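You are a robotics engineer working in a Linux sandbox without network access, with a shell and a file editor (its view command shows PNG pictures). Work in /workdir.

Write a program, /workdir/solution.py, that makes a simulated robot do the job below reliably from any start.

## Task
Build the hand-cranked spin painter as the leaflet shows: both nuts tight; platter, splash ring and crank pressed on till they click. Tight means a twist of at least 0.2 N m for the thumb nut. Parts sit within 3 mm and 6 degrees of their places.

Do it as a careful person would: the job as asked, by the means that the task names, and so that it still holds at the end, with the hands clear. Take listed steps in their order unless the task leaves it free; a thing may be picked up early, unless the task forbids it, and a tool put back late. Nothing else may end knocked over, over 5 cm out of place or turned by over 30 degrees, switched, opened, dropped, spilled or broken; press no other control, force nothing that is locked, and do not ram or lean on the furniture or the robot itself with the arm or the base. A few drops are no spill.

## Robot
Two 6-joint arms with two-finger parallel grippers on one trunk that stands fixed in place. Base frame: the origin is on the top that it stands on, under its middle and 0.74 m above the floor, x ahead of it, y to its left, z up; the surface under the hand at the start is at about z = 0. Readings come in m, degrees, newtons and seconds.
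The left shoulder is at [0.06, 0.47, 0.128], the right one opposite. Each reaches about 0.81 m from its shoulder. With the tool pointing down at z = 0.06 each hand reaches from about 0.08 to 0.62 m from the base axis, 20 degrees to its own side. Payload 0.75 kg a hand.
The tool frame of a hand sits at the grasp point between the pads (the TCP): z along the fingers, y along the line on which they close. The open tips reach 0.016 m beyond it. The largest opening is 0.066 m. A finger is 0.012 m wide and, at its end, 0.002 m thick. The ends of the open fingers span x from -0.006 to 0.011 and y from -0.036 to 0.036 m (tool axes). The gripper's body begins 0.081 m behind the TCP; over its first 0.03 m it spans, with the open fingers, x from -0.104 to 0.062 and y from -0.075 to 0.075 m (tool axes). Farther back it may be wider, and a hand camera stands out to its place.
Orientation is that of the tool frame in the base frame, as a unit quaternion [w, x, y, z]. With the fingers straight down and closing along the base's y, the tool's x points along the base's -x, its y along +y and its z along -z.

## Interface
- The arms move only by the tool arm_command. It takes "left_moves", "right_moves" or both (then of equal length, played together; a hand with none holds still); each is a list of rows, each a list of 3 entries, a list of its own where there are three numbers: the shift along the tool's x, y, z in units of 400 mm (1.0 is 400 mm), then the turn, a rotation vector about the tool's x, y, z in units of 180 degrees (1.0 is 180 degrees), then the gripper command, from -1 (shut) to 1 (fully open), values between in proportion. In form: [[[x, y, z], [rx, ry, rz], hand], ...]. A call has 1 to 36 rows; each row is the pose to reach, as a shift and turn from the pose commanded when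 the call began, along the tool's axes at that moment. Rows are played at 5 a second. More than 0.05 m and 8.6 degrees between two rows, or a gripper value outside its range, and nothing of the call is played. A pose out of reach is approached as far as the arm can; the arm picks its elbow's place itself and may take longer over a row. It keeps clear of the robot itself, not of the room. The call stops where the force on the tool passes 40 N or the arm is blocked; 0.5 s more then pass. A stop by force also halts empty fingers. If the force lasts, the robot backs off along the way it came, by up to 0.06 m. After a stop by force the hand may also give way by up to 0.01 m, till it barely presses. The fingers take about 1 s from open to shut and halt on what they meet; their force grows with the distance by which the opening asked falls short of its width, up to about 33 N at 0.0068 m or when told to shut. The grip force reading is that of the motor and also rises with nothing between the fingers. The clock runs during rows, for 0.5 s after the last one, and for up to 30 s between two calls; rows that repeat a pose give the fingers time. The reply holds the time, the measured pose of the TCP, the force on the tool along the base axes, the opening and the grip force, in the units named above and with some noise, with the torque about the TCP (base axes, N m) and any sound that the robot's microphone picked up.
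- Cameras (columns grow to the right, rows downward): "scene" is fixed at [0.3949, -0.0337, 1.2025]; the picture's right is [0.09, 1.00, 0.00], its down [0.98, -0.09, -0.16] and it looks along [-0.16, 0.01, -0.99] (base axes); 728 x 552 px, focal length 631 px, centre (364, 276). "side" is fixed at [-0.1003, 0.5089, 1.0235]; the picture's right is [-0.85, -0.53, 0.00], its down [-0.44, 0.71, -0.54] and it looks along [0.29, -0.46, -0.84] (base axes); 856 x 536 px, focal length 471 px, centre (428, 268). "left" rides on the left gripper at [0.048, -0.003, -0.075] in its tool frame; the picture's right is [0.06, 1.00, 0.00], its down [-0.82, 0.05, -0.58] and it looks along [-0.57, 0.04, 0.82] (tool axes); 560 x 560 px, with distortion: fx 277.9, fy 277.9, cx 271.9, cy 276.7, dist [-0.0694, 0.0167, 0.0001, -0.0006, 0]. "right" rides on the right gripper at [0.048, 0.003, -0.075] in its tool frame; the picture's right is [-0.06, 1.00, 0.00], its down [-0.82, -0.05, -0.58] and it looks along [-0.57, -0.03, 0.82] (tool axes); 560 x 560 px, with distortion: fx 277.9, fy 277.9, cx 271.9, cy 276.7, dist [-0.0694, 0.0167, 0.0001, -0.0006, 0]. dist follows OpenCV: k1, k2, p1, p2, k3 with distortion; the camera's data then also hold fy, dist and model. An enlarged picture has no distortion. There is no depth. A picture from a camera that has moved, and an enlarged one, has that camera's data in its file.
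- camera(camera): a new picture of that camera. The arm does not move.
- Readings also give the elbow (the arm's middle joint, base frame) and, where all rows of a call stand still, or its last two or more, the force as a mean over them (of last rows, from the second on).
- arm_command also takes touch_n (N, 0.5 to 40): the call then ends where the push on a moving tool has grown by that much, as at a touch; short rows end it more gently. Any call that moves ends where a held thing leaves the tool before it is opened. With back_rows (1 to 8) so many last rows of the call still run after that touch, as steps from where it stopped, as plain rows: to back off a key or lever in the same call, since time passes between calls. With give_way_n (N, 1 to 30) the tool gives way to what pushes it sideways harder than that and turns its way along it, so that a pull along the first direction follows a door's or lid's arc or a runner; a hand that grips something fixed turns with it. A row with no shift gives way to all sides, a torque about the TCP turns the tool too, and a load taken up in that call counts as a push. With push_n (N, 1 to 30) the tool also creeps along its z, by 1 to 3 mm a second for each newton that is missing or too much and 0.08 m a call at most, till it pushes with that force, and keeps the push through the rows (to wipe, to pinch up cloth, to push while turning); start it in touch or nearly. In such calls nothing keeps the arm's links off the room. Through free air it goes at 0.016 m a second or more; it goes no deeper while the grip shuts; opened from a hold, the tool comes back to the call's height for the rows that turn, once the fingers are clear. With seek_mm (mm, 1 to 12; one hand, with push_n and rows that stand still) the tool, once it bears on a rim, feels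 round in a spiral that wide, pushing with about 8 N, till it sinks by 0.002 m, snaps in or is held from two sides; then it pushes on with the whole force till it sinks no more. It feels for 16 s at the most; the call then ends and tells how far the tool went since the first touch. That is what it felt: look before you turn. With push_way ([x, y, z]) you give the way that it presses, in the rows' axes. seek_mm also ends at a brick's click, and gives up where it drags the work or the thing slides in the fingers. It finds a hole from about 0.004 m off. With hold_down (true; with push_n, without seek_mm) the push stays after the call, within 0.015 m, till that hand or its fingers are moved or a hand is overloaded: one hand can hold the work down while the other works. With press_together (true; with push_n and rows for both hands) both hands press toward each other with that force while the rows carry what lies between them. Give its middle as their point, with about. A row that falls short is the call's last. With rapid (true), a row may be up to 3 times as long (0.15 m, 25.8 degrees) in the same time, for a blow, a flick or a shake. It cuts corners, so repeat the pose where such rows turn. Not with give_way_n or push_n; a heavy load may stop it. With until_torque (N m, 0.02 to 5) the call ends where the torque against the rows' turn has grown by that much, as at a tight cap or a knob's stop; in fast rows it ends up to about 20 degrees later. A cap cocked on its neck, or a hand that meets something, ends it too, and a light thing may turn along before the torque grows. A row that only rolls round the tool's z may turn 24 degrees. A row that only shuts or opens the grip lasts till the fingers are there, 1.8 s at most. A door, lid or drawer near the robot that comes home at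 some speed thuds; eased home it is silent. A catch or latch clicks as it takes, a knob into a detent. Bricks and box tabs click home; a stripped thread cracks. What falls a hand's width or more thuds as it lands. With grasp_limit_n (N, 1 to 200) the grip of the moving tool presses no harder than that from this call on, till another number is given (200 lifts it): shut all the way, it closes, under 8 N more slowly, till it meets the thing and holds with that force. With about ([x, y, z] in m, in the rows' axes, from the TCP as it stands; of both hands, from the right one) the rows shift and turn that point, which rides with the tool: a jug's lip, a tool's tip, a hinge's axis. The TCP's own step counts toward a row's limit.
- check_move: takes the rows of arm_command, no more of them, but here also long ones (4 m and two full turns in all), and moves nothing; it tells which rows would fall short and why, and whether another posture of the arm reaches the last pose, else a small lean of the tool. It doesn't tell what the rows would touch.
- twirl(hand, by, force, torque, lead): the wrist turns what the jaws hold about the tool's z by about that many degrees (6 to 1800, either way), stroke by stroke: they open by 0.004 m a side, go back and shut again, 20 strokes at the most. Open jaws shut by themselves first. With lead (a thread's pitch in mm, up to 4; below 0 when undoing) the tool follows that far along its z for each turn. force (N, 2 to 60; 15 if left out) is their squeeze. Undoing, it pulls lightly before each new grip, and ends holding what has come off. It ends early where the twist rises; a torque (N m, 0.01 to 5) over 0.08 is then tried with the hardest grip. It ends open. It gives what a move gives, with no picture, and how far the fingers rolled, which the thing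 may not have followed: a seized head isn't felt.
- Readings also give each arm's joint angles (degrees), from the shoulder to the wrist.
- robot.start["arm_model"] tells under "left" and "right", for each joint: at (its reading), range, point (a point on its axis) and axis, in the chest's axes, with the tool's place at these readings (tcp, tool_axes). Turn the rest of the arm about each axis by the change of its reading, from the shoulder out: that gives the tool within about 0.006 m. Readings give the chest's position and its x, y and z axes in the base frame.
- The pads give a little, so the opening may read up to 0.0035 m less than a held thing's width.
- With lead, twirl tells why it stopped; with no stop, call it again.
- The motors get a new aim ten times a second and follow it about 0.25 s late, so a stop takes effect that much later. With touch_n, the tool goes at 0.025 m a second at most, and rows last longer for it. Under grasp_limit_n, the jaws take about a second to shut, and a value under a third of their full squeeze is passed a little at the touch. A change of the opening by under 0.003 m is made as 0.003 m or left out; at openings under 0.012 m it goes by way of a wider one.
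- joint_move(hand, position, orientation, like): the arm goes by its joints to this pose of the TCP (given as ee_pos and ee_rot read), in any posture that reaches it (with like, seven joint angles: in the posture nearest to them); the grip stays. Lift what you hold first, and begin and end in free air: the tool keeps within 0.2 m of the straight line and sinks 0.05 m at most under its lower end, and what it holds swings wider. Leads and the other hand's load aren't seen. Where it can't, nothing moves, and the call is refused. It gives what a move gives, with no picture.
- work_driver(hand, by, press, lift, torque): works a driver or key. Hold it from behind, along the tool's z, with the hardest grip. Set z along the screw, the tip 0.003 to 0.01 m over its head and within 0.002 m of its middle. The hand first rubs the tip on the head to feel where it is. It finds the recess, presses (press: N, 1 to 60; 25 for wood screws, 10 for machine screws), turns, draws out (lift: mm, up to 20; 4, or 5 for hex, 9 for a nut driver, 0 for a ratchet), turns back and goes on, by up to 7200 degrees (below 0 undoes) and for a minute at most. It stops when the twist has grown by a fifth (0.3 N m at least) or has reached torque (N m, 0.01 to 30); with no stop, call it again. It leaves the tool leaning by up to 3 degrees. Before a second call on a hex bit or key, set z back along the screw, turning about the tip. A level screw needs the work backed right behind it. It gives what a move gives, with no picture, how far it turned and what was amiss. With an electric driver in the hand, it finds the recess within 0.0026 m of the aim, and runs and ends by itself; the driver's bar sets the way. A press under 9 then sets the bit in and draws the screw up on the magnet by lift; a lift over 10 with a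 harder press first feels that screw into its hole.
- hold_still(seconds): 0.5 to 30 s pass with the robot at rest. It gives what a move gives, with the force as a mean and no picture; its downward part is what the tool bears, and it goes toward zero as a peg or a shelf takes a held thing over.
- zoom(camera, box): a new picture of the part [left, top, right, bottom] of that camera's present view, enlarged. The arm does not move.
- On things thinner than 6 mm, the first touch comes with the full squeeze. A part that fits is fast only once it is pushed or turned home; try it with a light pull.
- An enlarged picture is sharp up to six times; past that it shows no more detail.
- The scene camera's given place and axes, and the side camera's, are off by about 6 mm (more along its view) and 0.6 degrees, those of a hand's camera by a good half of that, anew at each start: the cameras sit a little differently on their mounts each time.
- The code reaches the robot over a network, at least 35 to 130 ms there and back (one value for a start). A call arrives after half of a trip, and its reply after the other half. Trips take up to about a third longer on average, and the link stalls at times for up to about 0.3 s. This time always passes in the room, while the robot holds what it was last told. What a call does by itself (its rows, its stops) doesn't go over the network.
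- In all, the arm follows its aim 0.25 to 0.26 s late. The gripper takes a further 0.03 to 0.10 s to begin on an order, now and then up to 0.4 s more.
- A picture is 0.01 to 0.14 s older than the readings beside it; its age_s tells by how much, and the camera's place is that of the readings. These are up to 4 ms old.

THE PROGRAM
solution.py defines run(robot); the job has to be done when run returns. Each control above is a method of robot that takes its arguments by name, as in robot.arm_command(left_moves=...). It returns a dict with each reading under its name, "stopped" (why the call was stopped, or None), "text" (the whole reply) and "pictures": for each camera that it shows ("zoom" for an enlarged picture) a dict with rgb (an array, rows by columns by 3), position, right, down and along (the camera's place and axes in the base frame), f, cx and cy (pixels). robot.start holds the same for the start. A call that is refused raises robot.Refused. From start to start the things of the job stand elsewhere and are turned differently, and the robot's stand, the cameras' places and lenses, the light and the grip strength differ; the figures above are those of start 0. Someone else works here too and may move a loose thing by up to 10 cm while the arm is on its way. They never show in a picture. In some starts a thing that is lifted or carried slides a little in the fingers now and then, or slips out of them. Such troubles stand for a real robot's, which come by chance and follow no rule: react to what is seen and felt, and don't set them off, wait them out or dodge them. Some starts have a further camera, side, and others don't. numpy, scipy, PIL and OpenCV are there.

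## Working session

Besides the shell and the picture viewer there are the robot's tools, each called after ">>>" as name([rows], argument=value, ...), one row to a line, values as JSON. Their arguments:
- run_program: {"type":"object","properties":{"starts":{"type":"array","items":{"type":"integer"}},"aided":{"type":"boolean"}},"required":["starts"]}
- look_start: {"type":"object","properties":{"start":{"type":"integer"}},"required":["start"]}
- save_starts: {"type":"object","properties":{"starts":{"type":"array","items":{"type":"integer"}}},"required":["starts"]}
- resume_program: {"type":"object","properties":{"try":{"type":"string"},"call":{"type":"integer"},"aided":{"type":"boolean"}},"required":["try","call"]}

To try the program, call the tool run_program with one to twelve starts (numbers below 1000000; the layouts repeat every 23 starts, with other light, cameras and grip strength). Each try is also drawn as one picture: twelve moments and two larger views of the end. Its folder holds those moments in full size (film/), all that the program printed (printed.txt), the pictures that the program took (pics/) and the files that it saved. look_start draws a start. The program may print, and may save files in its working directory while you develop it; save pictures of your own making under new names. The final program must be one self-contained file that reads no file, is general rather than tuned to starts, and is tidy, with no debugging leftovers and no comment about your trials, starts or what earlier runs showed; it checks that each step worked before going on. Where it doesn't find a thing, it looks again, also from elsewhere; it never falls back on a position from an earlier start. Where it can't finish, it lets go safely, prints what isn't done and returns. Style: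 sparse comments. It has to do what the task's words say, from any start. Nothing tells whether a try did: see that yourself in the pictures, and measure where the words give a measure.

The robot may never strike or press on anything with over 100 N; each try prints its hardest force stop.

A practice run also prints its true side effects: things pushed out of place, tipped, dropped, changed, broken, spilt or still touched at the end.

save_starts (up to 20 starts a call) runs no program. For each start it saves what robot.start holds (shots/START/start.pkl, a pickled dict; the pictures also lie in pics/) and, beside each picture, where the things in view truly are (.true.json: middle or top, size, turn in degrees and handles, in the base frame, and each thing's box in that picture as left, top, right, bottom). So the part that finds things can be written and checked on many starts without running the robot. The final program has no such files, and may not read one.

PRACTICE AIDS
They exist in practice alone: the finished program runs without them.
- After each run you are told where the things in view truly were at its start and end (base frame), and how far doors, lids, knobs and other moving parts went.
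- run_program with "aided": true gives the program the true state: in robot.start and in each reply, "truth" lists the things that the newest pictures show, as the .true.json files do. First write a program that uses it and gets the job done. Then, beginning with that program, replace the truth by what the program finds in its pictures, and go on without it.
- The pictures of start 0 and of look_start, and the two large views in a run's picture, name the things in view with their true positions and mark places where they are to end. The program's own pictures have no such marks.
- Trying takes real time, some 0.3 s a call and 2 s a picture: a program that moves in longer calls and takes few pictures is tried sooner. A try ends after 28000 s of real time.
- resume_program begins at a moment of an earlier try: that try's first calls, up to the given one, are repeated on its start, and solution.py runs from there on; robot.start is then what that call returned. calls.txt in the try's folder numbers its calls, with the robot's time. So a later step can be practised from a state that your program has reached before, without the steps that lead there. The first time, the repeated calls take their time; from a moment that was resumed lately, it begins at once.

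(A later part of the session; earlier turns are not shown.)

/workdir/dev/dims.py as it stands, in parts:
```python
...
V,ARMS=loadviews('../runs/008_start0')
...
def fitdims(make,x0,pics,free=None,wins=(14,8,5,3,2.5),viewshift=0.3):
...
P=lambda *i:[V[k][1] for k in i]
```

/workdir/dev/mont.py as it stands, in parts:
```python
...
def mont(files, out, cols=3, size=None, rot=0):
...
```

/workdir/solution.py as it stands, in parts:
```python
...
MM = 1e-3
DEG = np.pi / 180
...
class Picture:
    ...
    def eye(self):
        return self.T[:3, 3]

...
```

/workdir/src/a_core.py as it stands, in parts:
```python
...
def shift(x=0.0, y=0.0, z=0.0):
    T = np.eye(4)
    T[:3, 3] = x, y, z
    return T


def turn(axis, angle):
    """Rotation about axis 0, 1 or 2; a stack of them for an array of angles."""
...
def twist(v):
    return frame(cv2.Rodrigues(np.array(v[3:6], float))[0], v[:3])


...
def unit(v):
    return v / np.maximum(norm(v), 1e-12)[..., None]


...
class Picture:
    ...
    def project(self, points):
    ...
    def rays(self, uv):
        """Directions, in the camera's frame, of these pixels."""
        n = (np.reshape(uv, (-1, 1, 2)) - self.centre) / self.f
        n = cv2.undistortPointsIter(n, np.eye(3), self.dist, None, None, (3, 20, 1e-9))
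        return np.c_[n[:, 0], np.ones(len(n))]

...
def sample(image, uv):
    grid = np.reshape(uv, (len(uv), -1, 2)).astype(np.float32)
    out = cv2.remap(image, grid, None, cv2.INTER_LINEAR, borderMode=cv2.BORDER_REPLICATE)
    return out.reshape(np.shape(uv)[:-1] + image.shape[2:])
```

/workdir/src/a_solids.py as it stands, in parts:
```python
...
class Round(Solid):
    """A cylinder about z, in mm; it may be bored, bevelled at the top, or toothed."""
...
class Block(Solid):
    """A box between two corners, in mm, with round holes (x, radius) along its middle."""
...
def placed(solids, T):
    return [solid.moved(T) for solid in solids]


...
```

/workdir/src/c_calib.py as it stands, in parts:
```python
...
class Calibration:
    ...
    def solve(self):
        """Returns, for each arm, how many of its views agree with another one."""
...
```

View /workdir/v/m1.png

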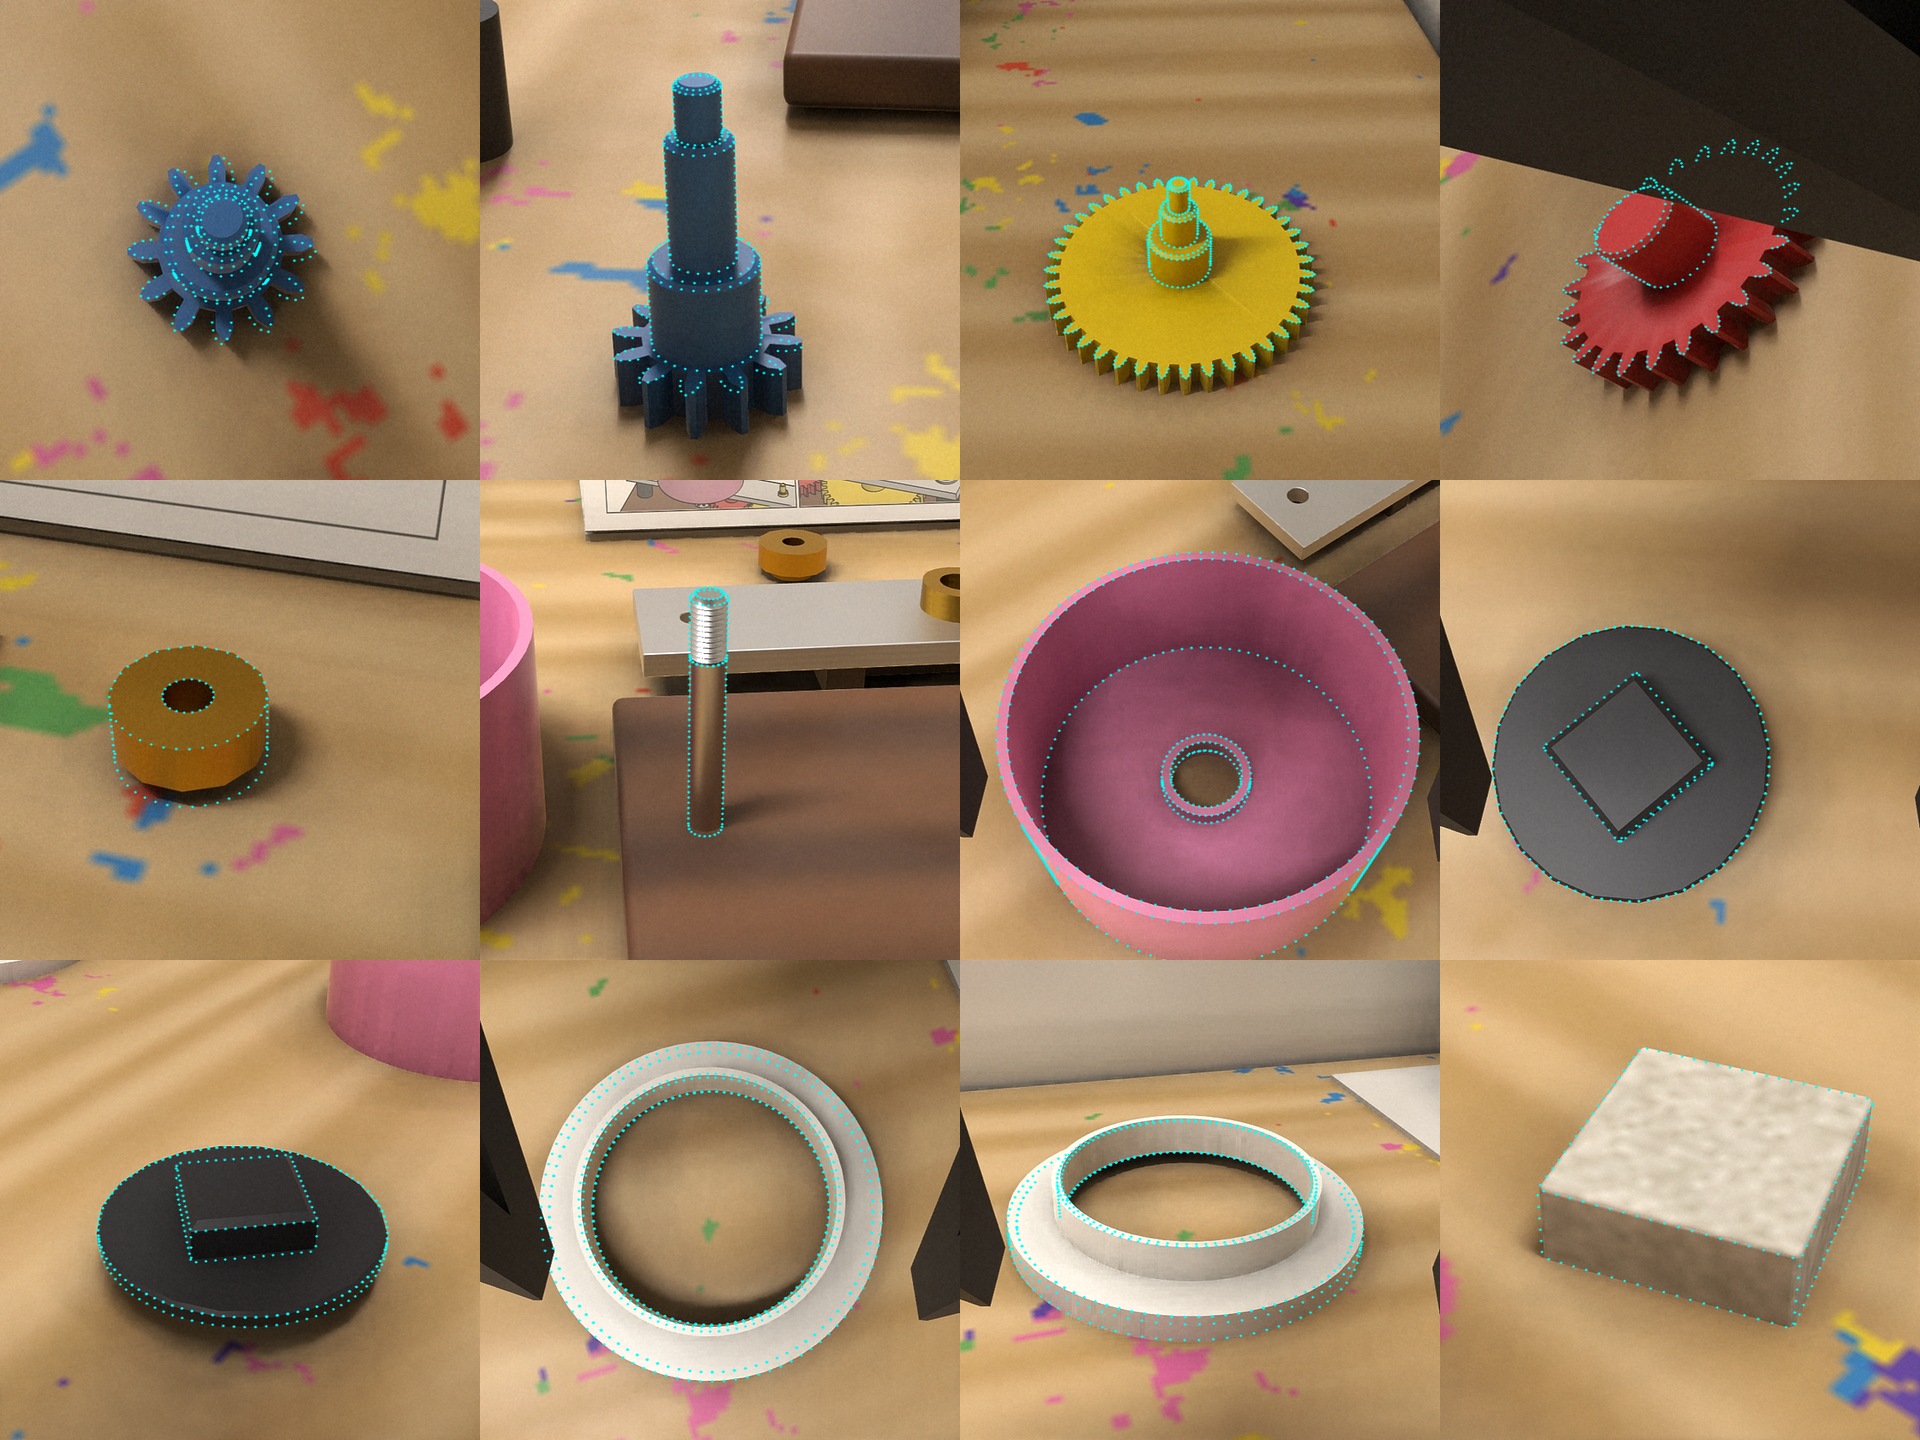

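```bash
cd /workdir/dev; cat > d3.py <<'EOF'
from dims import *
ims=[]
rg=lambda d:[Round(d['r'],0,d['h'],bore=62.3),Round(62,d['u'],d['h']-.3,bore=d['ci']),Round(d['c'],d['h'],d['t'],bore=d['ci'])]
ims+=fitdims(rg,dict(X=541.5,Y=324,r=65.5,h=10,u=6.5,c=49,ci=46,t=21),P(44,45),wins=(6,4,3))
pl=lambda d:[Round(d['r'],d['lo'],d['h'],bevel=d['b']),Block((-d['s'],-d['s'],d['h']),(d['s'],d['s'],d['t'])),Block((-d['s2'],-d['s2'],d['t']),(d['s2'],d['s2'],d['t2']))]
ims+=fitdims(pl,dict(X=272.3,Y=478.1,Yaw=42.2,r=39.8,lo=12,h=16,b=1,s=17,t=24,s2=15,t2=26),P(41,42,43),wins=(4,3,2.5))[:2]
t=lambda d:[Round(d['r'],d['lo'],d['h'],bore=d['b'])]
fitdims(t,dict(X=425,Y=-182.9,r=13.3,lo=3,h=13,b=4.3),P(18,19),wins=(5,3))
br=lambda d:[Block((-163,-24,12),(163,24,d['h']),holes=[(d['a'],d['ra']),(d['b'],d['ra']),(d['c'],d['rc'])]),Round(12,d['h'],d['t'],bore=6.6,x=d['s'])]
ims+=fitdims(br,dict(X=358.7,Y=18.8,Yaw=-89.9,h=20,a=-145,b=145,ra=4.6,c=67,rc=7.6,t=28,s=-58.6),P(27,28,29,34,35,36,37),wins=(6,4,3))[2::4]
def ba(d): return [Block((-165,-d['w'],0),(165,d['w'],d['h']))]+[Round(3,16,46,bevel=1,x=d[k]) for k in 'SML']+[Round(4,16,76,bevel=1,x=x) for x in(-145,145)]
ims+=fitdims(ba,dict(X=249.3,Y=27.6,Yaw=-90.9,w=62.5,h=16,S=-58.8,M=-13.5,L=66.6),P(23,24,25,26,30,31,32,33),wins=(6,4,3))[:1]
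def cr(d):
    S=[Round(d['r'],0,d['h'],bore=d['b']),Block((d['r']-2,-d['w'],0),(d['l'],d['w'],d['t'])),Round(d['hr'],d['t'],d['ht'],x=d['hx'],bevel=d['hb'])]
    return placed(S,shift(z=d['Z']*MM)@turn(1,d['p']*DEG)@turn(0,(90+d['q'])*DEG))
ims+=fitdims(cr,dict(X=370.2,Y=-246.3,Yaw=10.8,Z=12,p=5,q=0,r=12,h=14,b=4.2,w=7,l=48,t=6,hr=8,ht=31,hx=39,hb=1.5),P(11,12,13,14))
wr=lambda d:[Block((-d['l'],-d['w'],0),(d['l'],d['w'],d['h']))]+[Block((x-d['a'],-d['b'],d['h']),(x+d['a'],d['b'],13)) for x in(-26,26)]+[Round(12,13,15,bore=4.35,x=x) for x in(-26,26)]
ims+=fitdims(wr,dict(X=427,Y=-93,Yaw=-85,l=44,w=16,h=5,a=5,b=16),P(20,21,22))[1:2]
mont(ims,'../v/m1.png',4,480)
EOF
python d3.py
```

```text
{'X': 542.01, 'Y': 323.9, 'r': 66.13, 'h': 8.78, 'u': 5.86, 'c': 49.44, 'ci': 46.2, 't': 22.0} med 0.5 off 0.15
{'X': 272.46, 'Y': 478.08, 'Yaw': 42.14, 'r': 39.7, 'lo': 11.43, 'h': 15.57, 'b': 0.87, 's': 16.93, 't': 23.16, 's2': 14.87, 't2': 26.2} med 0.75 off 0.38
{'X': 425.09, 'Y': -182.82, 'r': 13.25, 'lo': 2.79, 'h': 13.4, 'b': 4.32} med 0.75 off 0.1
{'X': 358.98, 'Y': 18.62, 'Yaw': -89.89, 'h': 19.58, 'a': -145.1, 'b': 145.0, 'ra': 4.72, 'c': 66.8, 'rc': 7.75, 't': 28.66, 's': -58.99} med 0.5 off 0.39
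{'X': 249.83, 'Y': 27.69, 'Yaw': -90.88, 'w': 62.1, 'h': 15.97, 'S': -58.69, 'M': -13.14, 'L': 66.54} med 0.5 off 0.44
{'X': 370.05, 'Y': -246.3, 'Yaw': 12.64, 'Z': 12.55, 'p': 5.31, 'q': 1.67, 'r': 12.03, 'h': 14.07, 'b': 4.14, 'w': 6.7, 'l': 46.55, 't': 7.03, 'hr': 8.0, 'ht': 32.06, 'hx': 38.04, 'hb': -0.02} med 0.25 off 0.18
{'X': 426.76, 'Y': -93.15, 'Yaw': -84.9, 'l': 44.82, 'w': 15.7, 'h': 4.72, 'a': 4.71, 'b': 15.69} med 0.25 off 0.22
```

View /workdir/v/m1.png

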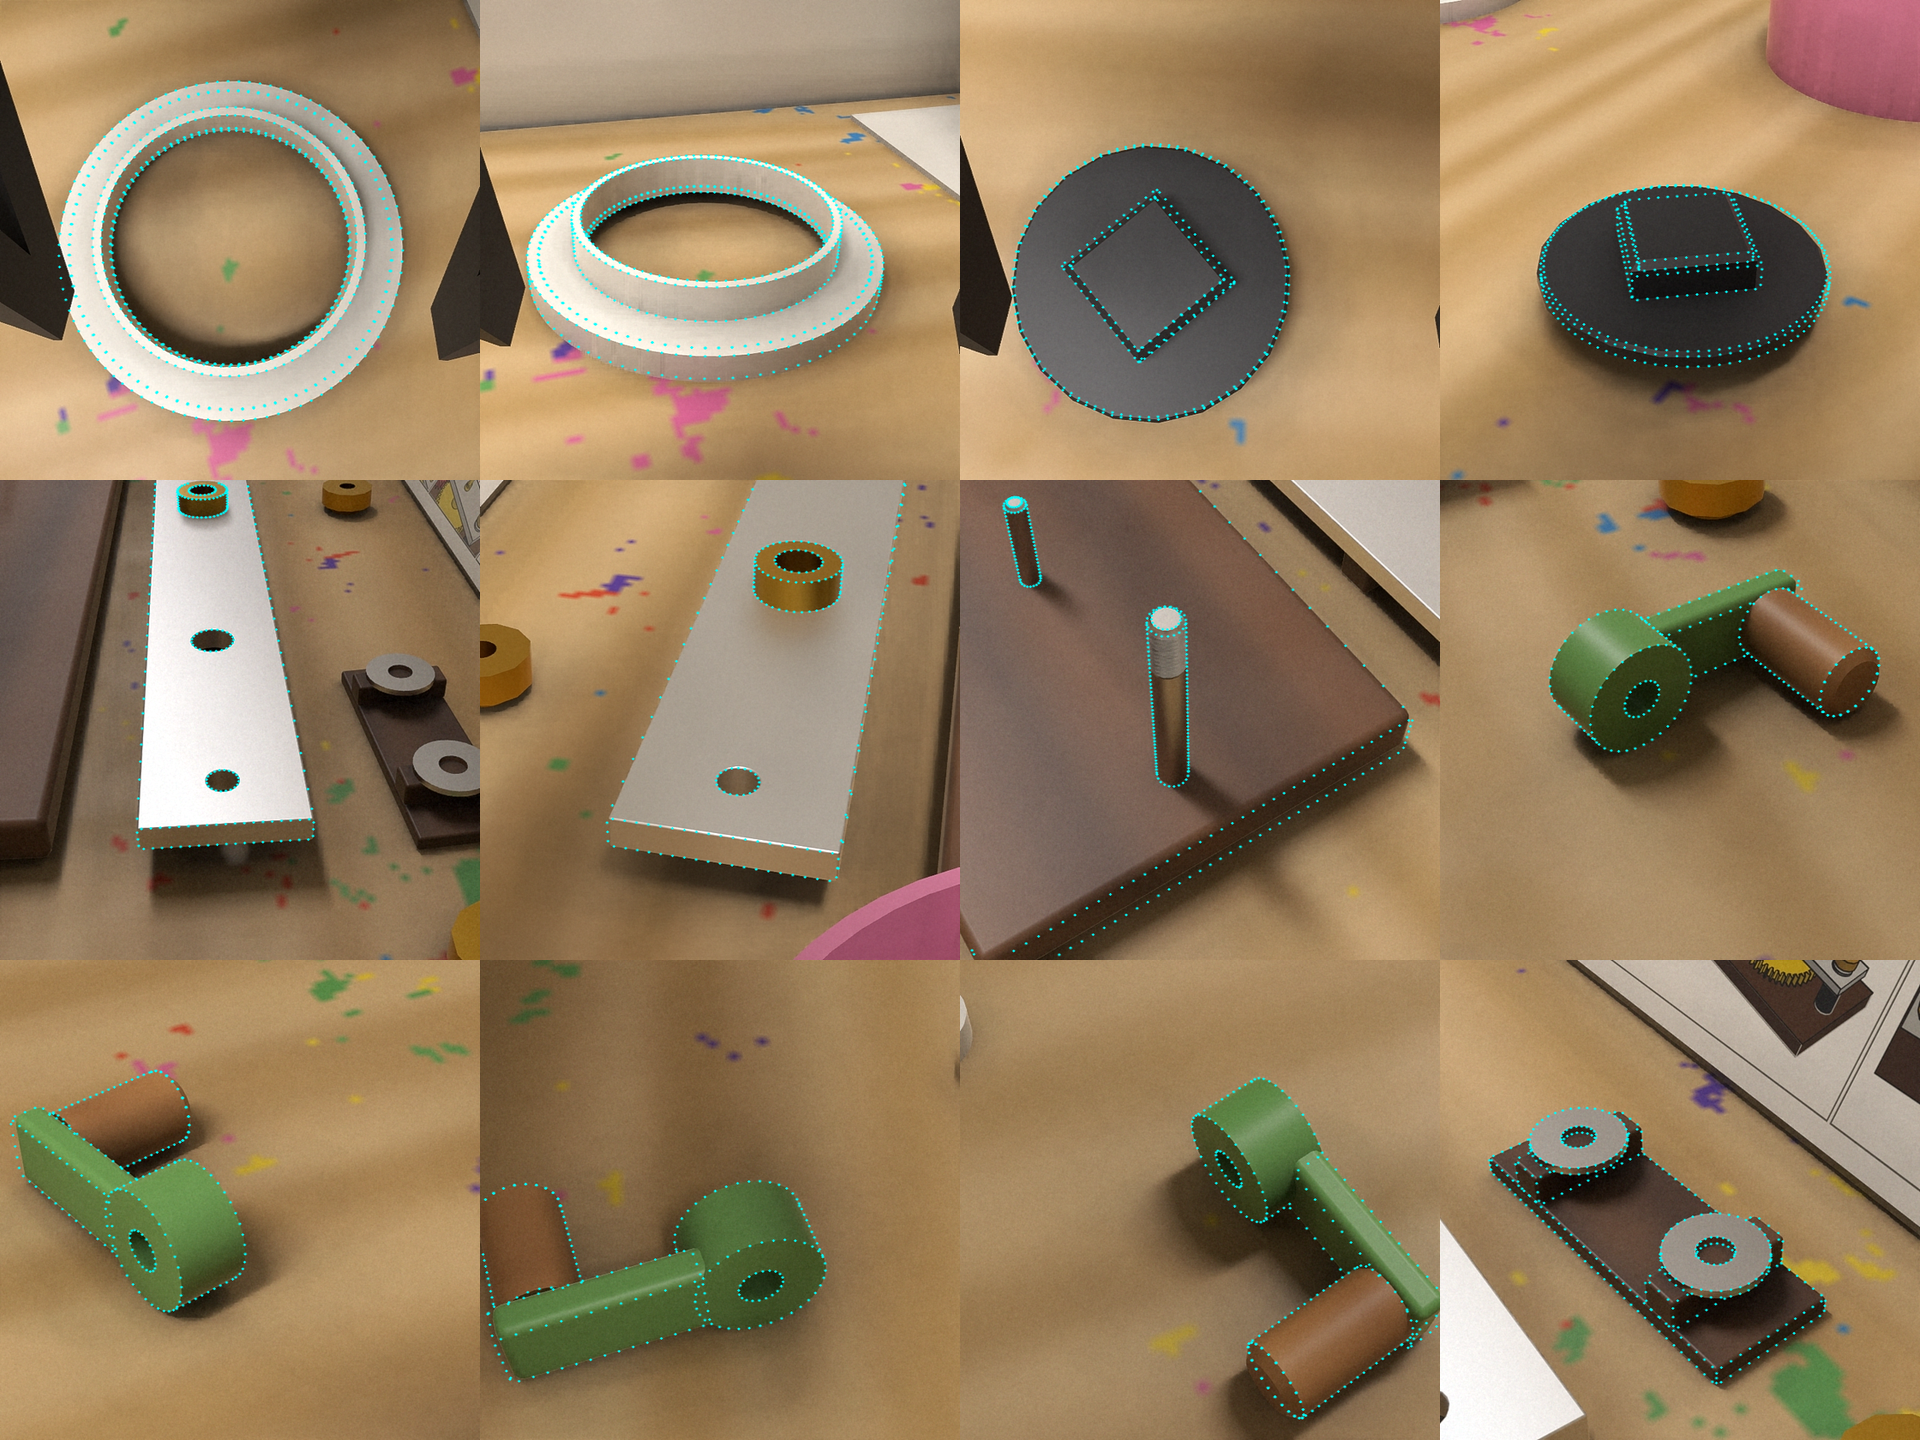

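```bash
cd /workdir/dev; python - <<'EOF'
from dims import *
e,m=ARMS['left']; C=twist(e[6:12])@m
print([round(V[k][1].opening*1000,1) for k in range(48,60,2)])
ims=[]
for k in (49,55,57):
    p=V[k][1]; p.T=C
    # view on the plane of a pad
    for s in (1,):
        kk=9; X,Z=np.meshgrid(np.arange(-30,30,1/kk),np.arange(-50,25,1/kk))
        Pp=np.stack([X,s*p.opening/2/MM+0*X,Z],-1)*MM
        im=sample(p.rgb,p.project(Pp)).copy(); im=(255*np.clip(im/140.,0,1)**.6).astype(np.uint8)
        for z in range(-45,25,5): y=int((z+50)*kk); im[y,::4]=(0,255,255); cv2.putText(im,str(z),(2,y-2),0,.4,(255,0,0))
        for x in range(-25,30,5): im[::4,int((x+30)*kk)]=(0,255,255); cv2.putText(im,str(x),(int((x+30)*kk),12),0,.4,(255,0,0))
        ims.append(im)
mont(ims,'../v/m1.png',3)
EOF
```

```text
[66.1, 49.9, 33.1, 20.0, 9.9, 0.0]
```

View /workdir/v/m1.png

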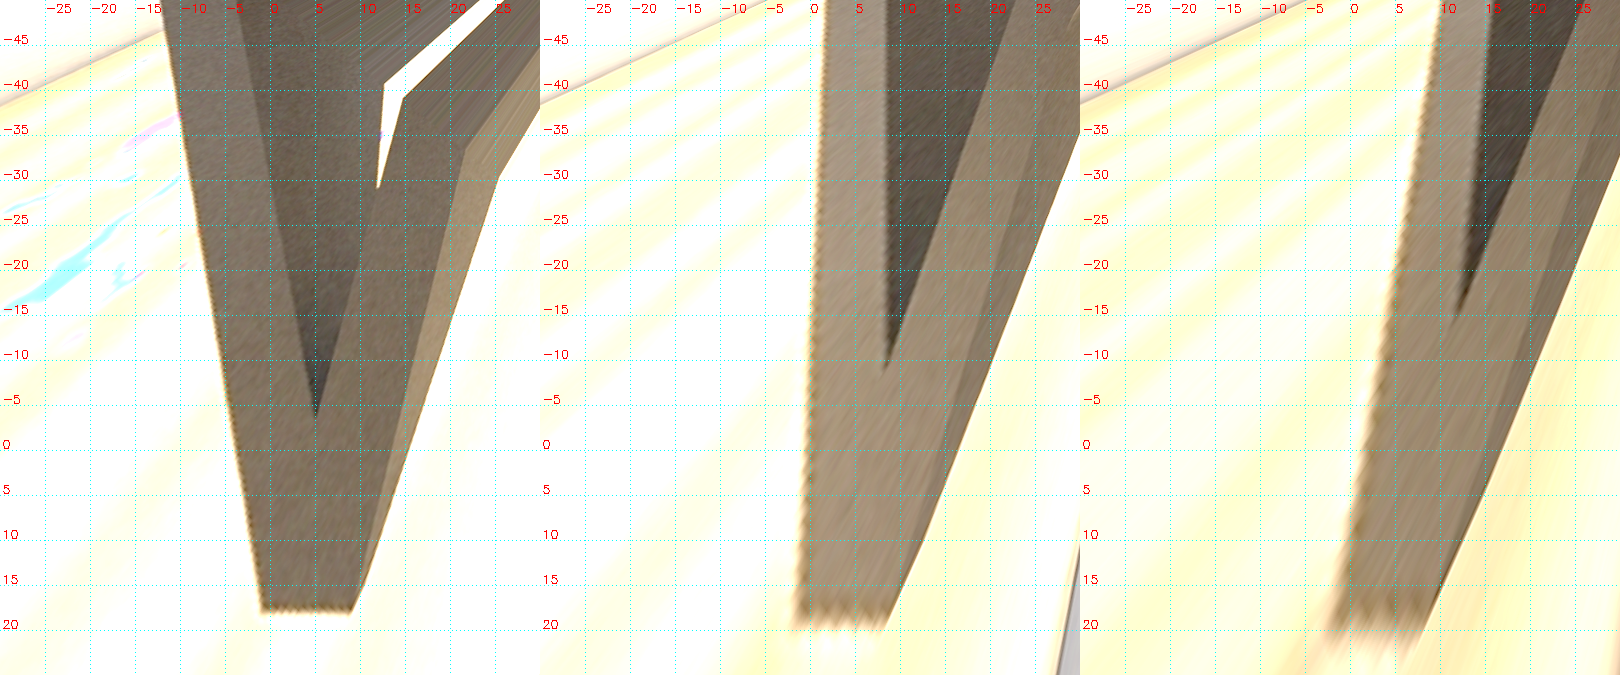

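```bash
cd /workdir/dev; python - <<'EOF'
from dims import *
e,m=ARMS['left']; C=twist(e[6:12])@m
ims=[]
for k in (48,52,56,58):
    p=V[k][1]; im=(255*np.clip(p.rgb/110.,0,1)**.7).astype(np.uint8); im[::50,::3]=(0,255,255); im[::3,::50]=(0,255,255)
    for v in range(50,560,50): cv2.putText(im,str(v),(v,10),0,.35,(255,0,0)); cv2.putText(im,str(v),(0,v),0,.35,(255,0,0))
    ims.append(im[190:])
mont(ims,'../v/m1.png',2,900)
print(C)
EOF
```

```text
[[ 0.06 -0.82 -0.58  0.05]
 [ 1.    0.05  0.04 -0.  ]
 [-0.01 -0.58  0.82 -0.08]
 [ 0.    0.    0.    1.  ]]
```

View /workdir/v/m1.png

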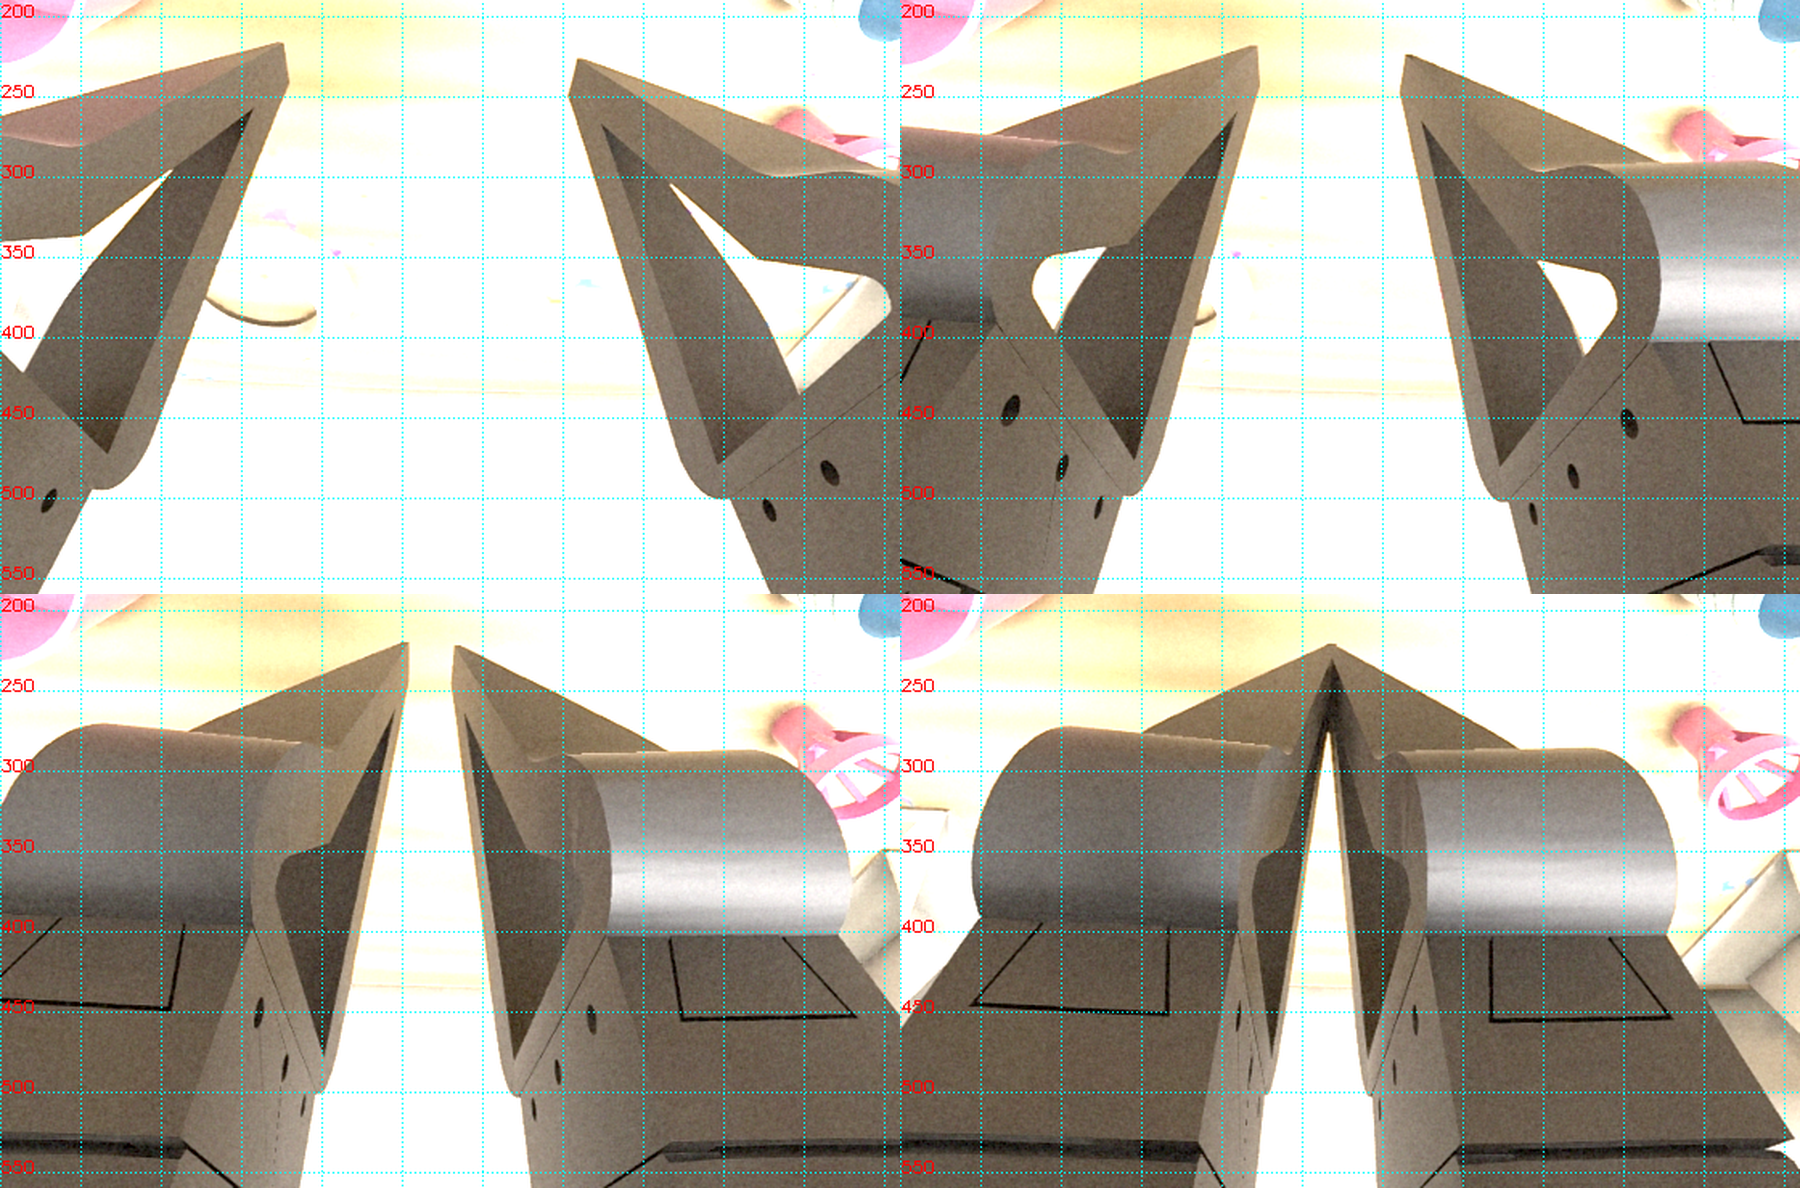

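```bash
cd /workdir/dev; python - <<'EOF'
from dims import *
e,m=ARMS['left']; C=twist(e[6:12])@m; p=V[48][1]
D={'tip near':[(66.1,(283,43),(578,59)),(33.1,(356,46),(507,55)),(9.9,(407,49),(456,51))],
'tip far':[(66.1,(289,83),(569,95)),(33.1,(359,87),(500,93)),(9.9,(409,88),(452,90))],
'apex':[(66.1,(252,110),(603,124)),(33.1,(336,113),(523,121)),(9.9,(395,118),(465,119))],
'base far':[(66.1,(108,453),(718,464)),(33.1,(235,460),(600,467)),(9.9,(324,463),(515,465))],
'far edge':[(66.1,(150,453),(677,464)),(33.1,(258,460),(582,467))],
'near kink':[(66.1,(83,235),(757,258)),(33.1,(228,243),(636,261)),(9.9,(330,249),(502,259))]}
for n,L in D.items():
  out=[]
  for s in (-1,1):
    A=np.zeros((3,3));b=np.zeros(3)
    for w,l,r in L:
        uv=(np.array(l if s<0 else r)+.5)/1.607-.5+(0,190); d=unit(C[:3,:3]@p.rays(uv)[0]); M=np.eye(3)-np.outer(d,d); A+=M; b+=M@(C[:3,3]-[0,s*w/2000,0])
    out.append(np.linalg.solve(A,b)*1000)
  print(n,*out)
EOF
```

```text
tip near [ 8.31 -0.74 19.13] [ 8.76  0.42 17.93]
tip far [-0.86 -0.03 17.14] [-0.59  0.15 17.12]
apex [ 2.8  -1.98 -1.09] [ 2.98  1.93 -0.7 ]
base far [-17.07  -7.5  -53.9 ] [-16.73   7.43 -53.99]
far edge [-28.27  -7.67 -50.13] [-33.12  10.59 -48.8 ]
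near kink [ 11.07  -6.38 -41.83] [ 15.22   2.6  -45.64]
```

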